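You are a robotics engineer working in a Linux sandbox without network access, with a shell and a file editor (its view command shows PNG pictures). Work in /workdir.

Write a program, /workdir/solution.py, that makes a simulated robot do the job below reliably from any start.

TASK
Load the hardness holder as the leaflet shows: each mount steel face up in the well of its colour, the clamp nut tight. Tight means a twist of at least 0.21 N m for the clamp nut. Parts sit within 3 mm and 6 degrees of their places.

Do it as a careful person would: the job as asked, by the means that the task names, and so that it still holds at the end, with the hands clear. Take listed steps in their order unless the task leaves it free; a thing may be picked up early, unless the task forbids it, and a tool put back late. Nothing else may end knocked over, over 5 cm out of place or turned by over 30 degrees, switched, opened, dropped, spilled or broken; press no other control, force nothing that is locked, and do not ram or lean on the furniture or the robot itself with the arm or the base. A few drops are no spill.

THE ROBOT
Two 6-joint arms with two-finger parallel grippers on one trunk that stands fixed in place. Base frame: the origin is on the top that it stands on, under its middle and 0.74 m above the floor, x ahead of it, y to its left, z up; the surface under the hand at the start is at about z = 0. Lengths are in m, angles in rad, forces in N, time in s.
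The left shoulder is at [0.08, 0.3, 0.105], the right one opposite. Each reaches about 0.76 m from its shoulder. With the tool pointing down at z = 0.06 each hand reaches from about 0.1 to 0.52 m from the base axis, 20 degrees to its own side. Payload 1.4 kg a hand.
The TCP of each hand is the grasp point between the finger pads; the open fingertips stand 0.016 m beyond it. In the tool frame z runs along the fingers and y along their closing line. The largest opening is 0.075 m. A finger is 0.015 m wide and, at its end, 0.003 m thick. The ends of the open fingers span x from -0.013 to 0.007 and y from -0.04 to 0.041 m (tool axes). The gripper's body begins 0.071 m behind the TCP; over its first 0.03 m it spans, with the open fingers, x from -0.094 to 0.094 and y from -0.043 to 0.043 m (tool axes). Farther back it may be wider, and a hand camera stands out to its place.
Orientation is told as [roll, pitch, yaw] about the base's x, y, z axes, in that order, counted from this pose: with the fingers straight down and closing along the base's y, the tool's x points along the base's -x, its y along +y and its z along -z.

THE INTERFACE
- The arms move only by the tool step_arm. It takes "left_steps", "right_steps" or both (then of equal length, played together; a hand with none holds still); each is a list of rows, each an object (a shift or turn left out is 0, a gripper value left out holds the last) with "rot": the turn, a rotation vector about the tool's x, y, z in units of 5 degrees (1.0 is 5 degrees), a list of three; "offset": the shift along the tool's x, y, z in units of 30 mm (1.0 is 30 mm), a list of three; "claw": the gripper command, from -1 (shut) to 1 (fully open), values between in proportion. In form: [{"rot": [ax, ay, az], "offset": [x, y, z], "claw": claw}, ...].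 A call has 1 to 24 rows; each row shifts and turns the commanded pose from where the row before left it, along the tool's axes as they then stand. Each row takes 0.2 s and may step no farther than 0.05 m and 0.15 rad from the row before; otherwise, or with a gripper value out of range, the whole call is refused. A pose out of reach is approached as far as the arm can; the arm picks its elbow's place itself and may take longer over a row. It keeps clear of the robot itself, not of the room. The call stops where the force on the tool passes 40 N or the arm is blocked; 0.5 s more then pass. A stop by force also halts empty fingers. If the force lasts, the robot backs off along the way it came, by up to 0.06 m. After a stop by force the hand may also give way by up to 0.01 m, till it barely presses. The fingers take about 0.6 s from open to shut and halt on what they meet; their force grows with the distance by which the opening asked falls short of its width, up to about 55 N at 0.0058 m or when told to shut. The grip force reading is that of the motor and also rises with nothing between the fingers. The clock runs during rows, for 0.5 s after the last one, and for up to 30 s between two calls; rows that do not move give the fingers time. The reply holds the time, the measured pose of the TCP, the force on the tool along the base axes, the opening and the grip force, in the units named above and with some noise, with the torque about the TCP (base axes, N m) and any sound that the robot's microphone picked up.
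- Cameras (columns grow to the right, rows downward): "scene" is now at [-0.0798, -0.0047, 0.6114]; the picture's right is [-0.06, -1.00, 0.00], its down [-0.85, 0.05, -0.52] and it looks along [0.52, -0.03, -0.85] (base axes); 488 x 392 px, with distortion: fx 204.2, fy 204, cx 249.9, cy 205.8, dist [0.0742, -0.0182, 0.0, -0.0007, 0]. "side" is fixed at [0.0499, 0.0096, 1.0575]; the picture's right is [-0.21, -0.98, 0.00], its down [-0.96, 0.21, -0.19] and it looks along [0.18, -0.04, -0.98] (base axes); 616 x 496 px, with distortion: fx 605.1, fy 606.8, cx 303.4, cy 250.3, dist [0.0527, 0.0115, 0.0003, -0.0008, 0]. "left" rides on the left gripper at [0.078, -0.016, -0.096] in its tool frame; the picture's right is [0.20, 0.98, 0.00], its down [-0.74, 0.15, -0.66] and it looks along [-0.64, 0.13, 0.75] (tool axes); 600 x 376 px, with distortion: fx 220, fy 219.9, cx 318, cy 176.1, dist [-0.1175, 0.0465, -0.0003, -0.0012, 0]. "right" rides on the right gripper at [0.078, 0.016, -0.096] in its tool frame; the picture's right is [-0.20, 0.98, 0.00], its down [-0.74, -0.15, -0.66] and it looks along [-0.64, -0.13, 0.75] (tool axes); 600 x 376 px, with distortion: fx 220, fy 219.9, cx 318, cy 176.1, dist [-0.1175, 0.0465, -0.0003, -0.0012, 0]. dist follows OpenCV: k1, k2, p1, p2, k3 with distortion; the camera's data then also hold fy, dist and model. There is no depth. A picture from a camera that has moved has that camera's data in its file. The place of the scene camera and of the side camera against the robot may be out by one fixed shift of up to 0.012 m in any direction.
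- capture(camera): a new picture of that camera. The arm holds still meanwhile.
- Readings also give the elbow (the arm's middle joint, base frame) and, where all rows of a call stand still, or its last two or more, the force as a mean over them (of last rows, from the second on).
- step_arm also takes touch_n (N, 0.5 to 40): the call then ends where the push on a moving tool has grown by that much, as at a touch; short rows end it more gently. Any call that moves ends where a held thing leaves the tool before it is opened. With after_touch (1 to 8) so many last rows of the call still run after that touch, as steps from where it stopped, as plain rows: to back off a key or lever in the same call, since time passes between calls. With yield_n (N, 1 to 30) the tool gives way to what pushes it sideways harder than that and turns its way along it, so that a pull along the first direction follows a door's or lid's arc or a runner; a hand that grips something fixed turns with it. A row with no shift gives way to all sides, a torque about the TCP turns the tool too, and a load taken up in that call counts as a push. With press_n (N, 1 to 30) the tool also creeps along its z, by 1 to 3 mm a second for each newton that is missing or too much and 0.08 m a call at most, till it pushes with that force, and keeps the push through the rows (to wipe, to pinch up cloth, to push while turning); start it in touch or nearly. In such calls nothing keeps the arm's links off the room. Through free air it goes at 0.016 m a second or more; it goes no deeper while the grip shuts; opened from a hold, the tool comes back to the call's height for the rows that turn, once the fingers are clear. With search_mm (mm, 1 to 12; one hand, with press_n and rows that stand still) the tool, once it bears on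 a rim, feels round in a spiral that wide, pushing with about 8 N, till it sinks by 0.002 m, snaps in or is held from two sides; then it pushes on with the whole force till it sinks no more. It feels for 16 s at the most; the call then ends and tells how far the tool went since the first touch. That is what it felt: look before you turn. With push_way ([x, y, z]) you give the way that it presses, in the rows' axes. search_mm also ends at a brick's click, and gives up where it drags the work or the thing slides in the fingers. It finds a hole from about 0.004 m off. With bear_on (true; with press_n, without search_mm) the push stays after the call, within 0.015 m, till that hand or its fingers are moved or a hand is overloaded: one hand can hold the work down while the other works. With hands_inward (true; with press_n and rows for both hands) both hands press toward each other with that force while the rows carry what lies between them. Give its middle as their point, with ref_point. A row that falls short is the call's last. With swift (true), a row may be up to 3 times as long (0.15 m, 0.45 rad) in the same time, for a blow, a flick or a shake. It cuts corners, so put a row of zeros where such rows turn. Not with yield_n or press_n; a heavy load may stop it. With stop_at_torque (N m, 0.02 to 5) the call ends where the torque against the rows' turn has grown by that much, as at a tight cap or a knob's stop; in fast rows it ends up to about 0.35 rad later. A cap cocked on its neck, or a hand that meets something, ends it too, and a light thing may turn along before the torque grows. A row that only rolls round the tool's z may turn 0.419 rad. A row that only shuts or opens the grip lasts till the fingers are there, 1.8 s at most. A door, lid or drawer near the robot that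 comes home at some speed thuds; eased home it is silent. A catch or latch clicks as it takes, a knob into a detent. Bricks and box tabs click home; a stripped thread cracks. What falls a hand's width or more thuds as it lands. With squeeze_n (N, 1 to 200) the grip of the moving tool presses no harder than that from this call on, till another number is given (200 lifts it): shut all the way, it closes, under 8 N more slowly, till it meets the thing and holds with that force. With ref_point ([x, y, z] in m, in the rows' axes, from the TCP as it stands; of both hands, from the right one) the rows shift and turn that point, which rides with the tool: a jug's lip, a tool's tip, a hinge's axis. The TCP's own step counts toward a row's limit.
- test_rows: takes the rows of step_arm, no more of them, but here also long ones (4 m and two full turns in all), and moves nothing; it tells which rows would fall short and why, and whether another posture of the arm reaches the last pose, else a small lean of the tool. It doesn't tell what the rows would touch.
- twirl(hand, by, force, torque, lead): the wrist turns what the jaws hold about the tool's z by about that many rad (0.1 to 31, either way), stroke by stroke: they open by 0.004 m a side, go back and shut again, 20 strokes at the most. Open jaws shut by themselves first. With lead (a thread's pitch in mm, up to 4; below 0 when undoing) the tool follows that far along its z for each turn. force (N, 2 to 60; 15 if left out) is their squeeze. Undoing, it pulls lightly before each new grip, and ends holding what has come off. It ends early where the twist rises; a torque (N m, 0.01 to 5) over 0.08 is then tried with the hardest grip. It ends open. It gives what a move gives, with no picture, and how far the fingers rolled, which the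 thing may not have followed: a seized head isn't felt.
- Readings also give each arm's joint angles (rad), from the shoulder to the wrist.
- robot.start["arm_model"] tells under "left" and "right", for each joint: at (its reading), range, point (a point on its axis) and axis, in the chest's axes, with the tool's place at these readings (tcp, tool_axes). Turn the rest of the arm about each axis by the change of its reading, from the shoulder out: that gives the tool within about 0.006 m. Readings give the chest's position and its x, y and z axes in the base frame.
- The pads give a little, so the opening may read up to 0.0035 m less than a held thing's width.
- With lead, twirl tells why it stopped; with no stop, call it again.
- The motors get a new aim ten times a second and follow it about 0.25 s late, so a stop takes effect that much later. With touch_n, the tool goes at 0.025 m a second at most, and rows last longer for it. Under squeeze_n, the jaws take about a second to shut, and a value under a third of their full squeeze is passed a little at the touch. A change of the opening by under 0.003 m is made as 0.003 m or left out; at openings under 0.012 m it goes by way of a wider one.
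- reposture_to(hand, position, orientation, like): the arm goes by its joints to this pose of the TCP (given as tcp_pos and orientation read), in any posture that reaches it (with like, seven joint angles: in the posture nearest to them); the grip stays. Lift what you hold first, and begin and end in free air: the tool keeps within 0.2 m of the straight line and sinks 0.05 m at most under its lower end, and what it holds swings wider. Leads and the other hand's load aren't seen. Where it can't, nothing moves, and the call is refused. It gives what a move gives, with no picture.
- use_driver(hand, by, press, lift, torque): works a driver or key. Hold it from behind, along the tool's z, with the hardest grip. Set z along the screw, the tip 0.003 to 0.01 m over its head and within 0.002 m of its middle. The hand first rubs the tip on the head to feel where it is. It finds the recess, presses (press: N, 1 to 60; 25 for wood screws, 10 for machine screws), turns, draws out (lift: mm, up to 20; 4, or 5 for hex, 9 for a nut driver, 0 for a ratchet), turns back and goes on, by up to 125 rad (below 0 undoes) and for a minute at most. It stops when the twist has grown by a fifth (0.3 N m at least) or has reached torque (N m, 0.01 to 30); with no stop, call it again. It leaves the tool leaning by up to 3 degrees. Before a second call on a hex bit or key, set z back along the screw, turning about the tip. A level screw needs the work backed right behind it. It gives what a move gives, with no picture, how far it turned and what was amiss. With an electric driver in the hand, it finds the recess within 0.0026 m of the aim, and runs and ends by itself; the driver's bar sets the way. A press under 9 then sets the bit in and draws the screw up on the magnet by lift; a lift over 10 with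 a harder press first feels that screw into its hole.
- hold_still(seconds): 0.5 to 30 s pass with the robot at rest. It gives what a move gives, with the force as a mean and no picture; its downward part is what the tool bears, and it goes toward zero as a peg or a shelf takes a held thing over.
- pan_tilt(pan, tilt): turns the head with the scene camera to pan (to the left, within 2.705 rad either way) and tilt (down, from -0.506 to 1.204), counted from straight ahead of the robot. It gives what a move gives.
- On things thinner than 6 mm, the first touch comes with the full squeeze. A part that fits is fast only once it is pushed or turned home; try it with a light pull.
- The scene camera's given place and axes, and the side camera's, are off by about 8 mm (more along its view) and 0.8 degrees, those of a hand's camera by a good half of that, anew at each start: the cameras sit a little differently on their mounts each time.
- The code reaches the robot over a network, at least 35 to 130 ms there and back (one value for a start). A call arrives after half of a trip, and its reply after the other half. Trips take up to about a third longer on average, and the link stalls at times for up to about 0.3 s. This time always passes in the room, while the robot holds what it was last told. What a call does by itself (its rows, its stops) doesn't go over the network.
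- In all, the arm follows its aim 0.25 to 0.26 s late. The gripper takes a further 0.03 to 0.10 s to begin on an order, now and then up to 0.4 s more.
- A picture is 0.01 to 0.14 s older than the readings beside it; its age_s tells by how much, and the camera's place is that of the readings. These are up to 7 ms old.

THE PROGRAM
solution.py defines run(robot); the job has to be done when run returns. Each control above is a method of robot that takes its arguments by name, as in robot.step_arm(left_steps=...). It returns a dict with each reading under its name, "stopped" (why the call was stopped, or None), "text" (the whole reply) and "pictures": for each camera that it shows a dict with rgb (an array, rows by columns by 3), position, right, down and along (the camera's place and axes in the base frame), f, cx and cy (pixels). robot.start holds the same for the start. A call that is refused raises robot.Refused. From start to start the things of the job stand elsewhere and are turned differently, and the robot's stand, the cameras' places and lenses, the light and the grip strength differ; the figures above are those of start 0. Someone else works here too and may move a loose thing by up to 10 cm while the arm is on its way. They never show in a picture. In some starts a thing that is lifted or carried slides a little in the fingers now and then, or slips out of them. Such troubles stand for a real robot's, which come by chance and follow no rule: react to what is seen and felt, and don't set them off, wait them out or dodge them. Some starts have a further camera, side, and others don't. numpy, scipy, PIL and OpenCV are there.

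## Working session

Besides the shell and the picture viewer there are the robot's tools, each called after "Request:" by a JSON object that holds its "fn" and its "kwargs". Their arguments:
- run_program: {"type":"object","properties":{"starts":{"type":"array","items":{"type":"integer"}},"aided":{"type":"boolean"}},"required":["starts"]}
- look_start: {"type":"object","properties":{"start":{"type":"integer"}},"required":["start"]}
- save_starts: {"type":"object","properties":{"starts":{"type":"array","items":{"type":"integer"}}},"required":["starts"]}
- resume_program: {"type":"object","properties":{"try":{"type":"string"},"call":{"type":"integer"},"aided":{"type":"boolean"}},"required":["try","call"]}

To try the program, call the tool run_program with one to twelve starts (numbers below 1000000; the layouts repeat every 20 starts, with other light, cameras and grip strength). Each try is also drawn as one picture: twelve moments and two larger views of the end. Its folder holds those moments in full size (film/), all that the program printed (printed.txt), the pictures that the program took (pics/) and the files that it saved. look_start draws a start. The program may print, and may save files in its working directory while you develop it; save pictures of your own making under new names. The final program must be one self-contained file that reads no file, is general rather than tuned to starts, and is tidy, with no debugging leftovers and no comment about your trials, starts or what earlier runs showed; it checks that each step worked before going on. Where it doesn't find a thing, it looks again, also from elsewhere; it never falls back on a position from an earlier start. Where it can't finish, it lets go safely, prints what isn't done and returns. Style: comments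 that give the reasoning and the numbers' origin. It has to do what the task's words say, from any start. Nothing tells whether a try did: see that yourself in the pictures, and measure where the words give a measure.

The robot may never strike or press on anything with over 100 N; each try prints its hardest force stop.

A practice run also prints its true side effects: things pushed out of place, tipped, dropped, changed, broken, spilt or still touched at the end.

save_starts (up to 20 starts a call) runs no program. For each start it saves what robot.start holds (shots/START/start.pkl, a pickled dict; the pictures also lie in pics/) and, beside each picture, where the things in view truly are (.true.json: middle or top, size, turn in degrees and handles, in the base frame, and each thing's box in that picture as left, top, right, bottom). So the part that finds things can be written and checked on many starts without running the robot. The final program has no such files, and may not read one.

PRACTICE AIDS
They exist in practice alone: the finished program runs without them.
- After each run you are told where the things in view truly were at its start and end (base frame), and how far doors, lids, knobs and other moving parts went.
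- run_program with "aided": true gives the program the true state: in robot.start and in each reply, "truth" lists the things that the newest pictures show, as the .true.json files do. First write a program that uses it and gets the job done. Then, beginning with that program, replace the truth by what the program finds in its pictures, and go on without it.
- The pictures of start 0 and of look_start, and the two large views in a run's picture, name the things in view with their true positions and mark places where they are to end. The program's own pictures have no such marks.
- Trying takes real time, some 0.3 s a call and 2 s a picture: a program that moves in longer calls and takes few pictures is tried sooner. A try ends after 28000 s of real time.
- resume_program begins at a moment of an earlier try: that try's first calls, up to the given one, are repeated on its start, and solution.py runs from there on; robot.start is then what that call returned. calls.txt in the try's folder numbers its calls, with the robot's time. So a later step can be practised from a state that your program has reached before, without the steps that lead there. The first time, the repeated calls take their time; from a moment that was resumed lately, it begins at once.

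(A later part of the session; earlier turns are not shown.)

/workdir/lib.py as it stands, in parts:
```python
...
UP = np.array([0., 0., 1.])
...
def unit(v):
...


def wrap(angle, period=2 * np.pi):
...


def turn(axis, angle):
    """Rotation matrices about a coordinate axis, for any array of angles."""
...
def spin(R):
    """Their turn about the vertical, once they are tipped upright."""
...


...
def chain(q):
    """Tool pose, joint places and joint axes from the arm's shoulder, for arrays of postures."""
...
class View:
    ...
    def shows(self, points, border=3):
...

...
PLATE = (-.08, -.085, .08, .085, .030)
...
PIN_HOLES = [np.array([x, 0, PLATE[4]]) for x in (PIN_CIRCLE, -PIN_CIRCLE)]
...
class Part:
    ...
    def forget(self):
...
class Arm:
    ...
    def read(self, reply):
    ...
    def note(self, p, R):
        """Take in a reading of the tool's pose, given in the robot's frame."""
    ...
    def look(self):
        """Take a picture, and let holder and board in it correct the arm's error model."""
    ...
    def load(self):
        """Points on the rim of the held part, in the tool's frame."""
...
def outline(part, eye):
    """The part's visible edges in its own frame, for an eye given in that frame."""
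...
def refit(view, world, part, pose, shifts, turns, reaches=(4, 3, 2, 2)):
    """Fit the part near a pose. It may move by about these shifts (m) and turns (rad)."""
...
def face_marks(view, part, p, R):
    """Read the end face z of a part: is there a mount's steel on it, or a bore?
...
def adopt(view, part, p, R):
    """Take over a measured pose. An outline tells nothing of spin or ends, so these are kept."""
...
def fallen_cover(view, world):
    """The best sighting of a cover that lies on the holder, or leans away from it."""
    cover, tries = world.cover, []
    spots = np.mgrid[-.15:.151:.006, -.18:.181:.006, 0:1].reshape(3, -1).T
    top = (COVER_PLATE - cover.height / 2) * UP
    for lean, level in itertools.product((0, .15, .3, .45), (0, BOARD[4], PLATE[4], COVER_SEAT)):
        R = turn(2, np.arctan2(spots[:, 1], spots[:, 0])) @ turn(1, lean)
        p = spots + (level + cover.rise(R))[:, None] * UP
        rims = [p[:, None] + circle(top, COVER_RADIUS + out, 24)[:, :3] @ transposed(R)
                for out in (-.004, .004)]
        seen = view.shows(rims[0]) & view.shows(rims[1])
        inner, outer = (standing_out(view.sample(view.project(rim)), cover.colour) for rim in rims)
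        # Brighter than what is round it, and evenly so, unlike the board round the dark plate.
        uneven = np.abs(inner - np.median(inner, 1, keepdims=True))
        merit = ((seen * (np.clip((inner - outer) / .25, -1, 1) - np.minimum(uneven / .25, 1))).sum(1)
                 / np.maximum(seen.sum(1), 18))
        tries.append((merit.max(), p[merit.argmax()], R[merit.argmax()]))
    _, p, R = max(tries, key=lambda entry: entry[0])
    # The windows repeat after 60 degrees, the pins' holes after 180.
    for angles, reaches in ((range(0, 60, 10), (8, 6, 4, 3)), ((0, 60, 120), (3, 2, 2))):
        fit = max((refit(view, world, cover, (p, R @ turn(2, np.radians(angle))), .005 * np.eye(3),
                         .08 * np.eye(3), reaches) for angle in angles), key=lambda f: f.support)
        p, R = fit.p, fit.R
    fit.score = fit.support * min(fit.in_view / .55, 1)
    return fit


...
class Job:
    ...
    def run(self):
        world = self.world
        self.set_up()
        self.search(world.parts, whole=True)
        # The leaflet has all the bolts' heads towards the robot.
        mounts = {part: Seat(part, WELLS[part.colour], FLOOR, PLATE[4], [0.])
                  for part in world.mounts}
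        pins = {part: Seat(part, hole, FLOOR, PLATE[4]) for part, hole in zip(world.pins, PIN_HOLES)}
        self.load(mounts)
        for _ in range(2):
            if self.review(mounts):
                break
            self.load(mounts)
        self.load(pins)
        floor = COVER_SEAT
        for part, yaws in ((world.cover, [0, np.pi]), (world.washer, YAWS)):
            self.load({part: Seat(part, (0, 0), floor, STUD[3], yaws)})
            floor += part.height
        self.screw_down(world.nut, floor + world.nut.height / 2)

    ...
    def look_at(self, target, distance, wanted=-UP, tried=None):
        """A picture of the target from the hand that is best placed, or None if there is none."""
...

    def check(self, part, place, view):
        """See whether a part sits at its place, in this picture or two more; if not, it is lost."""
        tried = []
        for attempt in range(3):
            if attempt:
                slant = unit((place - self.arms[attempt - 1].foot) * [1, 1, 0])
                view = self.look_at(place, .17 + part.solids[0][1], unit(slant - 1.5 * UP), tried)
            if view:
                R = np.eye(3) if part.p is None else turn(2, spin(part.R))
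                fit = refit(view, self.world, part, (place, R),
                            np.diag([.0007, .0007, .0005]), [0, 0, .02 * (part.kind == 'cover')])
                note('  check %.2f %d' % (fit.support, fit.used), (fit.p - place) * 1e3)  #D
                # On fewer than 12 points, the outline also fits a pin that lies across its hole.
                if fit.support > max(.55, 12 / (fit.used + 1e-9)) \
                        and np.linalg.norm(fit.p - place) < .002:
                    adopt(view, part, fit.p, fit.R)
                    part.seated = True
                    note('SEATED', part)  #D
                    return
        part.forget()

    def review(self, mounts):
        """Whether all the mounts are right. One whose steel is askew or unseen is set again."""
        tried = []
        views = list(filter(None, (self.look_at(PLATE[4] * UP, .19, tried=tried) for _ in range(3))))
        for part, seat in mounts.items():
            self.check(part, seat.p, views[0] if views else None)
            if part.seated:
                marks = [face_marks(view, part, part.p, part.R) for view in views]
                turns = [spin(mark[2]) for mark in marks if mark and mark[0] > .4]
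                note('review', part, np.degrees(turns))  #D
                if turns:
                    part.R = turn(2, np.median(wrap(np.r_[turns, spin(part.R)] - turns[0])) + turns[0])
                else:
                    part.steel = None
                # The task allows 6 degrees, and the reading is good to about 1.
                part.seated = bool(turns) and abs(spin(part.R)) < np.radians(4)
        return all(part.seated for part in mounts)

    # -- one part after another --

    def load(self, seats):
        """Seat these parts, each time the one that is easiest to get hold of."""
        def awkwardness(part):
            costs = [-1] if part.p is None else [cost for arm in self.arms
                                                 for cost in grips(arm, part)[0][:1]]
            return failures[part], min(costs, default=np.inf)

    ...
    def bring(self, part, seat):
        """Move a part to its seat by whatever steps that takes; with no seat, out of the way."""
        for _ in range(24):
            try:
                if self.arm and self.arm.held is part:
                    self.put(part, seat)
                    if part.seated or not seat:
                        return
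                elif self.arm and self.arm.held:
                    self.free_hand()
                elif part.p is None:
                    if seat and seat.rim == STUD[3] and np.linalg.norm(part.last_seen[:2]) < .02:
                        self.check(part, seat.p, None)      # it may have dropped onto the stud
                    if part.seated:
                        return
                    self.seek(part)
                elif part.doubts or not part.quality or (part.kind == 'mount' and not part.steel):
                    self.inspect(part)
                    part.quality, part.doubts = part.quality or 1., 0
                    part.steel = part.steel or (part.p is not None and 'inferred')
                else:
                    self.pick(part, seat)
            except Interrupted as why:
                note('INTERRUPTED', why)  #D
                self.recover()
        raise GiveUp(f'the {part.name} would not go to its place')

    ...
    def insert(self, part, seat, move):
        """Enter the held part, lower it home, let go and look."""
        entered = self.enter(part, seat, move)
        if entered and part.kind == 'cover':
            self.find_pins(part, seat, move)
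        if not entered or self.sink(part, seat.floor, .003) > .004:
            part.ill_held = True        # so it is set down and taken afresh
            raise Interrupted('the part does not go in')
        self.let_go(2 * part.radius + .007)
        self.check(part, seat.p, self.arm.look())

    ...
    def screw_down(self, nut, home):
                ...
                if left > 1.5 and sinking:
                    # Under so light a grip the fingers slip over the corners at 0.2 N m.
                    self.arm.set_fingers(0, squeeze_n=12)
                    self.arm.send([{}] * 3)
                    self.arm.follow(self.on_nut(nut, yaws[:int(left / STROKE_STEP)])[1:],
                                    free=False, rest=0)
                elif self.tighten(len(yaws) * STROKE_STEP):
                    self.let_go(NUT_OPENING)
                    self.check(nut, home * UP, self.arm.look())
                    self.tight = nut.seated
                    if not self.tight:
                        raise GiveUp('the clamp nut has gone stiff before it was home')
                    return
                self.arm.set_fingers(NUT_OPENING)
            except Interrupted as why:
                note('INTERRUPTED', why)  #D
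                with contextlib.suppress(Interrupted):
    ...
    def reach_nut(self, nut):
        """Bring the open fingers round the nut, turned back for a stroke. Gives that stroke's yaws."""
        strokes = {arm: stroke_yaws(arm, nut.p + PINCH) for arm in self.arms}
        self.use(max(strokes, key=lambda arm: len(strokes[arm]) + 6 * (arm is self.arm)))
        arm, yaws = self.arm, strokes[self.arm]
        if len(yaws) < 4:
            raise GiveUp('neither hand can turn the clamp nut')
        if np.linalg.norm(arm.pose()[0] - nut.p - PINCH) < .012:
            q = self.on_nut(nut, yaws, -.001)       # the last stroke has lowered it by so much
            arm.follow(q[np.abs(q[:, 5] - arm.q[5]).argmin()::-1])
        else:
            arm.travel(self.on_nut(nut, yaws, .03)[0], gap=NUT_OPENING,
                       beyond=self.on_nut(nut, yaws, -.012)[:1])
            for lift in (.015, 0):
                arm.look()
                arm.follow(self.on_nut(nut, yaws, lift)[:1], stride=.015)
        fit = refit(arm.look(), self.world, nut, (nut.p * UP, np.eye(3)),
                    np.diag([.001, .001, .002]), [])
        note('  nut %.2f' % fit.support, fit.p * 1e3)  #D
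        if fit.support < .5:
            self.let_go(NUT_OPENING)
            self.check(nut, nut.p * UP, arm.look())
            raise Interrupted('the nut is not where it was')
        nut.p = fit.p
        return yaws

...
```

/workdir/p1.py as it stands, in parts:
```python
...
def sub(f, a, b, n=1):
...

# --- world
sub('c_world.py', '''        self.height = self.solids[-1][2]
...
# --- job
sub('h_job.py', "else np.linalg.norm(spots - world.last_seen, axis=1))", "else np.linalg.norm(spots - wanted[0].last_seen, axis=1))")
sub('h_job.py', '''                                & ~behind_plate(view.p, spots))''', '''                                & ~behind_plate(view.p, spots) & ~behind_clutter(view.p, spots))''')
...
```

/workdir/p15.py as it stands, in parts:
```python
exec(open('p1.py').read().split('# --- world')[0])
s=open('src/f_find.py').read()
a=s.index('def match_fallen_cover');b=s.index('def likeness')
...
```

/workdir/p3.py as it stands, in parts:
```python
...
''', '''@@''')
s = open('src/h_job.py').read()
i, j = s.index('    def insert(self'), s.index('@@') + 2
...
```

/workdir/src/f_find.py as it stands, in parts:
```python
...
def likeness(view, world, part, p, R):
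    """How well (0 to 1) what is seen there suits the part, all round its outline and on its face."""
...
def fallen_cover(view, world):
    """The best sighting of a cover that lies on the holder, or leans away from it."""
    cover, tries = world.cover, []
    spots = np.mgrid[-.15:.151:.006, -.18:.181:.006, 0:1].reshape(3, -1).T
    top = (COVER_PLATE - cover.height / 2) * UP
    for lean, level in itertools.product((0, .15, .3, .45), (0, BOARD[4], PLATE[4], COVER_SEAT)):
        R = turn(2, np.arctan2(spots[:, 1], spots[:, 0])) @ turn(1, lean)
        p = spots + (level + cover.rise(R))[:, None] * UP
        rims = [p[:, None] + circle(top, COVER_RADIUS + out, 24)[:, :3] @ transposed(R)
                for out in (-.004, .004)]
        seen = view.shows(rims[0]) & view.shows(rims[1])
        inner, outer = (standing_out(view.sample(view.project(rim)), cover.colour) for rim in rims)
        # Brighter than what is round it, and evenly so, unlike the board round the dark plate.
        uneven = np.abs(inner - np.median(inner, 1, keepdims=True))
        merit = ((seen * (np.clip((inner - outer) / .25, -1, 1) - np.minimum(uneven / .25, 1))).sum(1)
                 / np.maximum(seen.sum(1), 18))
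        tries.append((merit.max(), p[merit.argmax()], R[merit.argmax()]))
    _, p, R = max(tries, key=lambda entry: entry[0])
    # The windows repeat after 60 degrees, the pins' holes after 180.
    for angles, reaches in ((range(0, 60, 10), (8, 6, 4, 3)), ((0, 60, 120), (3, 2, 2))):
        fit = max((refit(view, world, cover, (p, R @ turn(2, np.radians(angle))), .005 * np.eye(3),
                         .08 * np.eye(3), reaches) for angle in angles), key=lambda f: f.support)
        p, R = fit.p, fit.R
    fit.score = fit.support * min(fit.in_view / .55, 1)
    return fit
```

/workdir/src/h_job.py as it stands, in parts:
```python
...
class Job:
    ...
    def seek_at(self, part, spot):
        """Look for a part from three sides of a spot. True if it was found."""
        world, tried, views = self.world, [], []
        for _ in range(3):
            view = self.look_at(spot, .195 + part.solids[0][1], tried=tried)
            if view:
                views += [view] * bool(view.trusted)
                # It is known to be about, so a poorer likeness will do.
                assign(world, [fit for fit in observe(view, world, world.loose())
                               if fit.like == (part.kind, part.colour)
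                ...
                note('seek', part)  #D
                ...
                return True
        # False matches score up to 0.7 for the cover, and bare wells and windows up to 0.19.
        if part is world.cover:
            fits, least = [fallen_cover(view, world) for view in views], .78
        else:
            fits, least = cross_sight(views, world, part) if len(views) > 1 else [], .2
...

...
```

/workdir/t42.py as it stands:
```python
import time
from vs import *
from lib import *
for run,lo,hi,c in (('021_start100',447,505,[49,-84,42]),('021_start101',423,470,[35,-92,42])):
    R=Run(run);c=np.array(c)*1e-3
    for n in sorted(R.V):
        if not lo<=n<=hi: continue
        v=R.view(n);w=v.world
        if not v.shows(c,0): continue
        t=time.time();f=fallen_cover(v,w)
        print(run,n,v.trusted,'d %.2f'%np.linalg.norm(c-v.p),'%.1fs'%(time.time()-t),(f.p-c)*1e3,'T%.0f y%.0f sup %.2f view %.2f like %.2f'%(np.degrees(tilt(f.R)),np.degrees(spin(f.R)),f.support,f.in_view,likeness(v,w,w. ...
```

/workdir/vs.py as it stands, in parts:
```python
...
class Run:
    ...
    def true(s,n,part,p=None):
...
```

```bash
cd /workdir && cat > p16.py <<'EOF'
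exec(open('p1.py').read().split('# --- world')[0])
s=open('src/f_find.py').read()
a=s.index('    _, p, R = max(tries, key=lambda entry: entry[0])\n    # The windows');b=s.index('    fit.score = fit.support * min(fit.in_view / .55')
s=s[:a]+'''    starts = [entry[1:] for entry in sorted(tries, key=lambda entry: -entry[0])[:4]]
    # The windows repeat after 60 degrees, the pins' holes after 180.
    for angles, reaches in ((range(0, 60, 10), (8, 6, 4, 3)), ((0, 60, 120), (3, 2, 2))):
        fit = max((refit(view, world, cover, (p, R @ turn(2, np.radians(angle))), .005 * np.eye(3),
                         .08 * np.eye(3), reaches) for p, R in starts for angle in angles),
                  key=lambda fit: fit.support)
        starts = [(fit.p, fit.R)]
'''+s[b:]
open('src/f_find.py','w').write(s)
# review of pins as well
sub('h_job.py', '''        self.load(mounts)
        for _ in range(2):
            if self.review(mounts):
                break
            self.load(mounts)
        self.load(pins)
''', '''        # The cover will hide mounts and pins, so they are all looked over before it goes on.
        for seats in (mounts, mounts | pins):
            for _ in range(4):
                self.load(seats)
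                if self.review(seats):
                    break
            self.load(seats)
''')
s=open('src/h_job.py').read()
a=s.index('    def review(self');b=s.index('    # -- one part after another')
s=s[:a]+'''    def review(self, seats):
        """Whether these parts are all right. A mount whose steel is askew or unseen is not."""
        tried = []
        views = [self.look_at(PLATE[4] * UP, .19, tried=tried) for _ in range(3)]
        views = [view for view in views if view]
        for part, seat in seats.items():
            self.check(part, seat.p, views)
            if part.seated and part.kind == 'mount':
                marks = [face_marks(view, part, part.p, part.R) for view in views]
                turns = [spin(mark[2]) for mark in marks if mark and mark[0] > .4]
                note('review', part, np.degrees(turns))  #D
                if turns:
                    others = wrap(np.r_[turns, spin(part.R)] - turns[0])
                    part.R = turn(2, turns[0] + np.median(others))
                else:
                    part.steel = None
                # The task allows 6 degrees, and the reading is good to about 1.
                part.seated = bool(turns) and abs(spin(part.R)) < np.radians(4)
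        return all(part.seated for part in seats)

'''+s[b:]
a=s.index('    def check(self');b=s.index('    def review(self')
s=s[:a]+'''    def check(self, part, place, views):
        """See in these pictures or two more whether a part sits at its place; if not, it is lost."""
        def further_views():
            tried = []
            for arm in self.arms:
                slant = unit((place - arm.foot) * [1, 1, 0])
                yield self.look_at(place, .17 + part.solids[0][1], unit(slant - 1.5 * UP), tried)

        for view in filter(None, itertools.chain(views, further_views())):
            R = np.eye(3) if part.p is None else turn(2, spin(part.R))
            fit = refit(view, self.world, part, (place, R), np.diag([.0007, .0007, .0005]),
                        [0, 0, .02 * (part.kind == 'cover')])
            note('  check %.2f %d' % (fit.support, fit.used), (fit.p - place) * 1e3)  #D
            # A pin that lies across its hole fits up to 9 points of a seated one's outline.
            if (fit.support > .55 and fit.support * fit.used > 12
                    and np.linalg.norm(fit.p - place) < .002):
                adopt(view, part, fit.p, fit.R)
                part.seated = True
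                note('SEATED', part)  #D
                return
        part.forget()

'''+s[b:]
s=s.replace("self.check(part, seat.p, None)      #","self.check(part, seat.p, [])        #")
s=s.replace("self.check(part, seat.p, self.arm.look())","self.check(part, seat.p, [self.arm.look()])")
s=s.replace("self.check(nut, home * UP, self.arm.look())","self.check(nut, home * UP, [self.arm.look()])")
s=s.replace("self.check(nut, nut.p * UP, arm.look())","self.check(nut, nut.p * UP, [arm.look()])")
open('src/h_job.py','w').write(s)
EOF
python3 p16.py && ./build.sh && export OMP_NUM_THREADS=1 OPENBLAS_NUM_THREADS=1; python3 t42.py | head -14; grep -n "self.check" src/h_job.py
cat > t43.py <<'EOF'
"""how a seated pin / a lying pin scores in check, over views near the holder before the cover"""
import glob,multiprocessing as mp
from vs import *
from lib import *
def one(run):
    R=Run(run);out=[]
    for n in sorted(R.V):
        P=R.V[n]['parts']
        if P['window cover'][2] or R.V[n]['held']=='window cover' or not R.V[n]['trusted']: continue
        if np.linalg.norm(R.V[n]['p']-.03*UP)>.26: continue
        v=None
        for k,h in enumerate(PIN_HOLES):
            v=v or R.view(n);part=v.world.pins[k];place=h*[1,1,0]+.039*UP
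            if v.held is part or not v.shows(place): continue
            c,t=R.true(n,part,place);there=c is not None and np.linalg.norm(c-place)<.003 and t['tilt']<10
            if there!=part.seated and not(part.seated): continue
            f=refit(v,v.world,part,(place,np.eye(3)),np.diag([.0007,.0007,.0005]),[0,0,0])
            out.append((there,f.support,f.used,f.support>.55 and f.support*f.used>12 and np.linalg.norm(f.p-place)<.002,run,n))
    return out
runs=[r[5:] for r in sorted(glob.glob('runs/020_*')+glob.glob('runs/021_*'))]
with mp.Pool(2) as P: O=sum(P.map(one,runs),[])
for there in (True,False):
    A=np.array([o[1:4] for o in O if o[0]==there],float);print(there,len(A),'pass %.3f'%A[:,2].mean(),np.percentile(A[:,0],[5,25,50,75,95,100])*100)
print([o for o in O if not o[0] and o[3]])
EOF
python3 t43.py
```

```text
021_start100 447 True d 0.26 0.5s [ 37.7  16.5 -20.1] T11 y-7 sup 0.48 view 0.73 like 0.63
021_start100 449 True d 0.27 0.5s [-0.1 -0.1  0.8] T17 y4 sup 0.85 view 0.92 like 0.91
021_start100 451 True d 0.21 0.5s [-0.  -0.  -0.1] T16 y4 sup 0.87 view 0.68 like 0.98
021_start100 453 True d 0.24 0.5s [-0.3 -0.1  0.9] T17 y4 sup 0.88 view 0.90 like 0.97
021_start100 455 True d 0.21 0.5s [ 0.2  0.  -0.3] T17 y4 sup 0.90 view 0.90 like 1.00
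021_start100 463 True d 0.26 0.4s [ 0.1 -0.4 -1.6] T17 y4 sup 0.94 view 0.55 like 0.90
021_start100 465 True d 0.24 0.4s [-0.3 -0.2 -0.4] T17 y4 sup 0.96 view 0.87 like 1.00
021_start100 473 True d 0.29 0.4s [-0.6 -0.1  0.2] T17 y4 sup 0.96 view 0.90 like 1.00
021_start100 475 True d 0.26 0.4s [-0.4 -0.9  0.8] T17 y4 sup 0.96 view 0.71 like 1.00
021_start100 486 True d 0.35 0.4s [34.4 52.2 35.5] T28 y121 sup 0.85 view 0.48 like 0.27
021_start100 497 True d 0.29 0.4s [ 0.5 -0.4 -0.2] T17 y4 sup 0.89 view 0.70 like 0.90
021_start100 499 True d 0.28 0.4s [ 0.7 -0.2 -0.4] T17 y4 sup 0.90 view 0.68 like 1.00
021_start100 503 True d 0.35 0.4s [ 21.1 -22.1 -25.1] T13 y-3 sup 0.74 view 0.55 like 0.53
021_start100 505 True d 0.27 0.4s [ 0.2 -0.2  0.2] T16 y4 sup 0.90 view 0.99 like 1.00
252:            self.check(part, seat.p, views)
315:                        self.check(part, seat.p, [])        # it may have dropped onto the stud
556:        self.check(part, seat.p, [self.arm.look()])
598:                    self.check(nut, home * UP, [self.arm.look()])
637:            self.check(nut, nut.p * UP, [arm.look()])
True 198 pass 0.838 [53.8 64.  73.4 78.6 85.7 92.7]
False 2541 pass 0.001 [12.5 19.8 26.  32.7 42.9 83.2]
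[(np.False_, np.float64(0.554405391483148), np.int64(35), np.True_, '021_start100', 151), (np.False_, np.float64(0.5751345468545241), np.int64(29), np.True_, '021_start100', 151), (np.False_, np.float64(0.5738741758198594), np.int64(28), np.True_, '021_start115', 138)]
```

```bash
cd /workdir && cat > p17.py <<'EOF'
exec(open('p1.py').read().split('# --- world')[0])
sub('f_find.py', '''    fit.score = fit.support * min(fit.in_view / .55, 1)
''', '''    fit.score = fit.support * min(fit.in_view / .55, 1) * likeness(view, world, cover, fit.p, fit.R)
''')
sub('h_job.py', '''        # False matches score up to 0.7 for the cover, and bare wells and windows up to 0.19.
''', '''        # False matches score up to 0.4 for the cover, and bare wells and windows up to 0.19.
''')
sub('h_job.py', '''for view in views], .78
''', '''for view in views], .55
''')
sub('h_job.py', '''        for seats in (mounts, mounts | pins):
            for _ in range(4):
                self.load(seats)
                if self.review(seats):
                    break
            self.load(seats)
''', '''        for seats in (mounts, mounts | pins):
            self.load(seats)
            for _ in range(3):
                if self.review(seats, strict=seats is mounts):
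                    break
                self.load(seats)
''')
sub('h_job.py', '''    def review(self, seats):
        """Whether these parts are all right. A mount whose steel is askew or unseen is not."""
''', '''    def review(self, seats, strict):
        """Whether these parts are all right. If `strict`, a mount has to show plainly that it is."""
''')
sub('h_job.py', '''                else:
                    part.steel = None
                # The task allows 6 degrees, and the reading is good to about 1.
                part.seated = bool(turns) and abs(spin(part.R)) < np.radians(4)
''', '''                elif strict:
                    part.steel = None
                # The task allows 6 degrees, and the reading is good to about 1.
                part.seated = bool(part.steel) and abs(spin(part.R)) < np.radians(4 if strict else 5)
''')
EOF
python3 p17.py && ./build.sh && cat src/a_geom.py | sed -n 1,135p; awk 'length>100 {print FILENAME": "FNR": "length}' solution.py | wc -l
```

```text
"""Load the hardness holder as its leaflet shows.

Order of work: six mounts, two guide pins, window cover, washer, clamp nut.

The arms are soft and their readings are off by degrees, so nothing is done on readings alone.
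Each hand camera is calibrated against its own fingers, and every picture is matched against the
known edges of the holder and its board. That keeps an error model of each arm up to date, and a
part, the fingers and the part's seat are always measured in one and the same picture.

Unless said otherwise, lengths are in m and poses are in the holder's frame: origin on the table
under the stud, x towards the leaflet, z up. Sizes of things were measured in camera pictures.
"""
import contextlib
import copy
import functools
import itertools

import cv2
import numpy as np
from scipy.spatial.transform import Rotation

# ------------------------------------------------------------------------------------------------
# Geometry and kinematics
# ------------------------------------------------------------------------------------------------

UP = np.array([0., 0., 1.])
DOWN = np.diag([-1., 1., -1.])      # tool axes with the fingers down and closing along y
SIDE = {'left': 1, 'right': -1}

# The chain of robot.start['arm_model'], written as six turns about coordinate axes, each followed
# by a link. The limits are the model's ranges in these angles, less a margin for the joints' lag.
JOINT_AXES = (2, 1, 1, 1, 0, 2)
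LINKS = np.array([[.02, 0, 0], [0, 0, .264], [.245, 0, .06], [0, 0, -.074], [0, 0, 0],
                  [-.044, 0, -.1663]])
JOINT_LOW = np.array([-2.3, -1.47, -1.48, -3.04, -1.47, -2.0])
JOINT_HIGH = np.array([2.3, 1.99, 1.0, -.085, 1.47, 2.0])


def unit(v):
    return v / (np.linalg.norm(v, axis=-1, keepdims=True) + 1e-12)


def wrap(angle, period=2 * np.pi):
    return (angle + period / 2) % period - period / 2


def turn(axis, angle):
    """Rotation matrices about a coordinate axis, for any array of angles."""
    c, s = np.cos(angle), np.sin(angle)
    i, j = (axis + 1) % 3, (axis + 2) % 3
    R = np.zeros(np.shape(angle) + (3, 3))
    R[..., axis, axis] = 1
    R[..., i, i], R[..., i, j], R[..., j, i], R[..., j, j] = c, -s, s, c
    return R


def rotation(vector):
    return cv2.Rodrigues(np.array(vector, float))[0]


def rotation_vector(R):
    return Rotation.from_matrix(R).as_rotvec()


def apply(R, v):
    return np.einsum('...ij,...j->...i', R, v)


def transposed(R):
    return np.swapaxes(R, -1, -2)


def tilt(R):
    """Angle between the z axis of these frames and the vertical."""
    return np.arccos(np.clip(R[..., 2, 2], -1, 1))


def spin(R):
    """Their turn about the vertical, once they are tipped upright."""
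    return np.arctan2(R[..., 1, 0] - R[..., 0, 1], R[..., 0, 0] + R[..., 1, 1])


def tipped_to(axis):
    """The smallest rotation that takes the vertical to this axis."""
    across = np.cross(UP, axis) + [1e-9, 0, 0]
    return rotation(unit(across) * np.arccos(np.clip(axis[2], -1, 1)))


def chain(q):
    """Tool pose, joint places and joint axes from the arm's shoulder, for arrays of postures."""
    p, R, places, axes = np.zeros(q.shape[:-1] + (3,)), np.eye(3), [], []
    for j, axis in enumerate(JOINT_AXES):
        R = R @ turn(axis, q[..., j])
        places.append(p)
        axes.append(R[..., axis])
        p = p + R @ LINKS[j]
    return p, R @ DOWN, np.stack(places, -2), np.stack(axes, -2)


def inverse(p, R):
    """Elbow-up joint angles for tool poses, and how far (m) each lies inside the arm's reach."""
    wrist = p - R @ DOWN @ LINKS[5]
    swing = np.arctan2(wrist[..., 1], wrist[..., 0])
    M = turn(2, -swing) @ R @ DOWN
    pitch = np.arctan2(M[..., 0, 2], M[..., 2, 2])
    u = np.hypot(wrist[..., 0], wrist[..., 1]) - LINKS[0, 0] - LINKS[3, 2] * np.sin(pitch)
    v = wrist[..., 2] - LINKS[3, 2] * np.cos(pitch)
    upper, fore, d = LINKS[1, 2], np.linalg.norm(LINKS[2]), np.hypot(u, v)
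    lift = np.arctan2(u, v) - np.arccos(np.clip(
        (upper ** 2 + d ** 2 - fore ** 2) / (2 * upper * d), -1, 1))
    elbow = np.arccos(np.clip((d ** 2 - upper ** 2 - fore ** 2) / (2 * upper * fore), -1, 1)) \
        - np.arctan2(LINKS[2, 0], LINKS[2, 2])
    q = np.stack([swing, lift, elbow, pitch - lift - elbow,
                  -np.arcsin(np.clip(M[..., 1, 2], -1, 1)),
                  np.arctan2(M[..., 1, 0], M[..., 1, 1])], -1)
    return q, upper + fore - d


def joint_margin(q):
    return np.minimum(q - JOINT_LOW, JOINT_HIGH - q).min(-1)


def gravity_torques(q):
    """Rough joint loads (N m); they only give the shape of the links' sag, whose size is fitted."""
    _, R, places, axes = chain(q)
    centres = [(places[..., j, :] + places[..., j + 1, :]) / 2 for j in (1, 2, 3)]
    centres += [places[..., 4, :] + depth * R[..., 2] for depth in (.02, .07)]
    torques = np.zeros(q.shape)
    for link, (centre, mass) in enumerate(zip(centres, (1.3, 1.0, .4, .35, .6)), 2):
        arm = centre[..., None, :] - places[..., :link, :]
        torques[..., :link] += 9.81 * mass * (axes[..., :link, 1] * arm[..., 0]
                                              - axes[..., :link, 0] * arm[..., 1])
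    return torques


19
```

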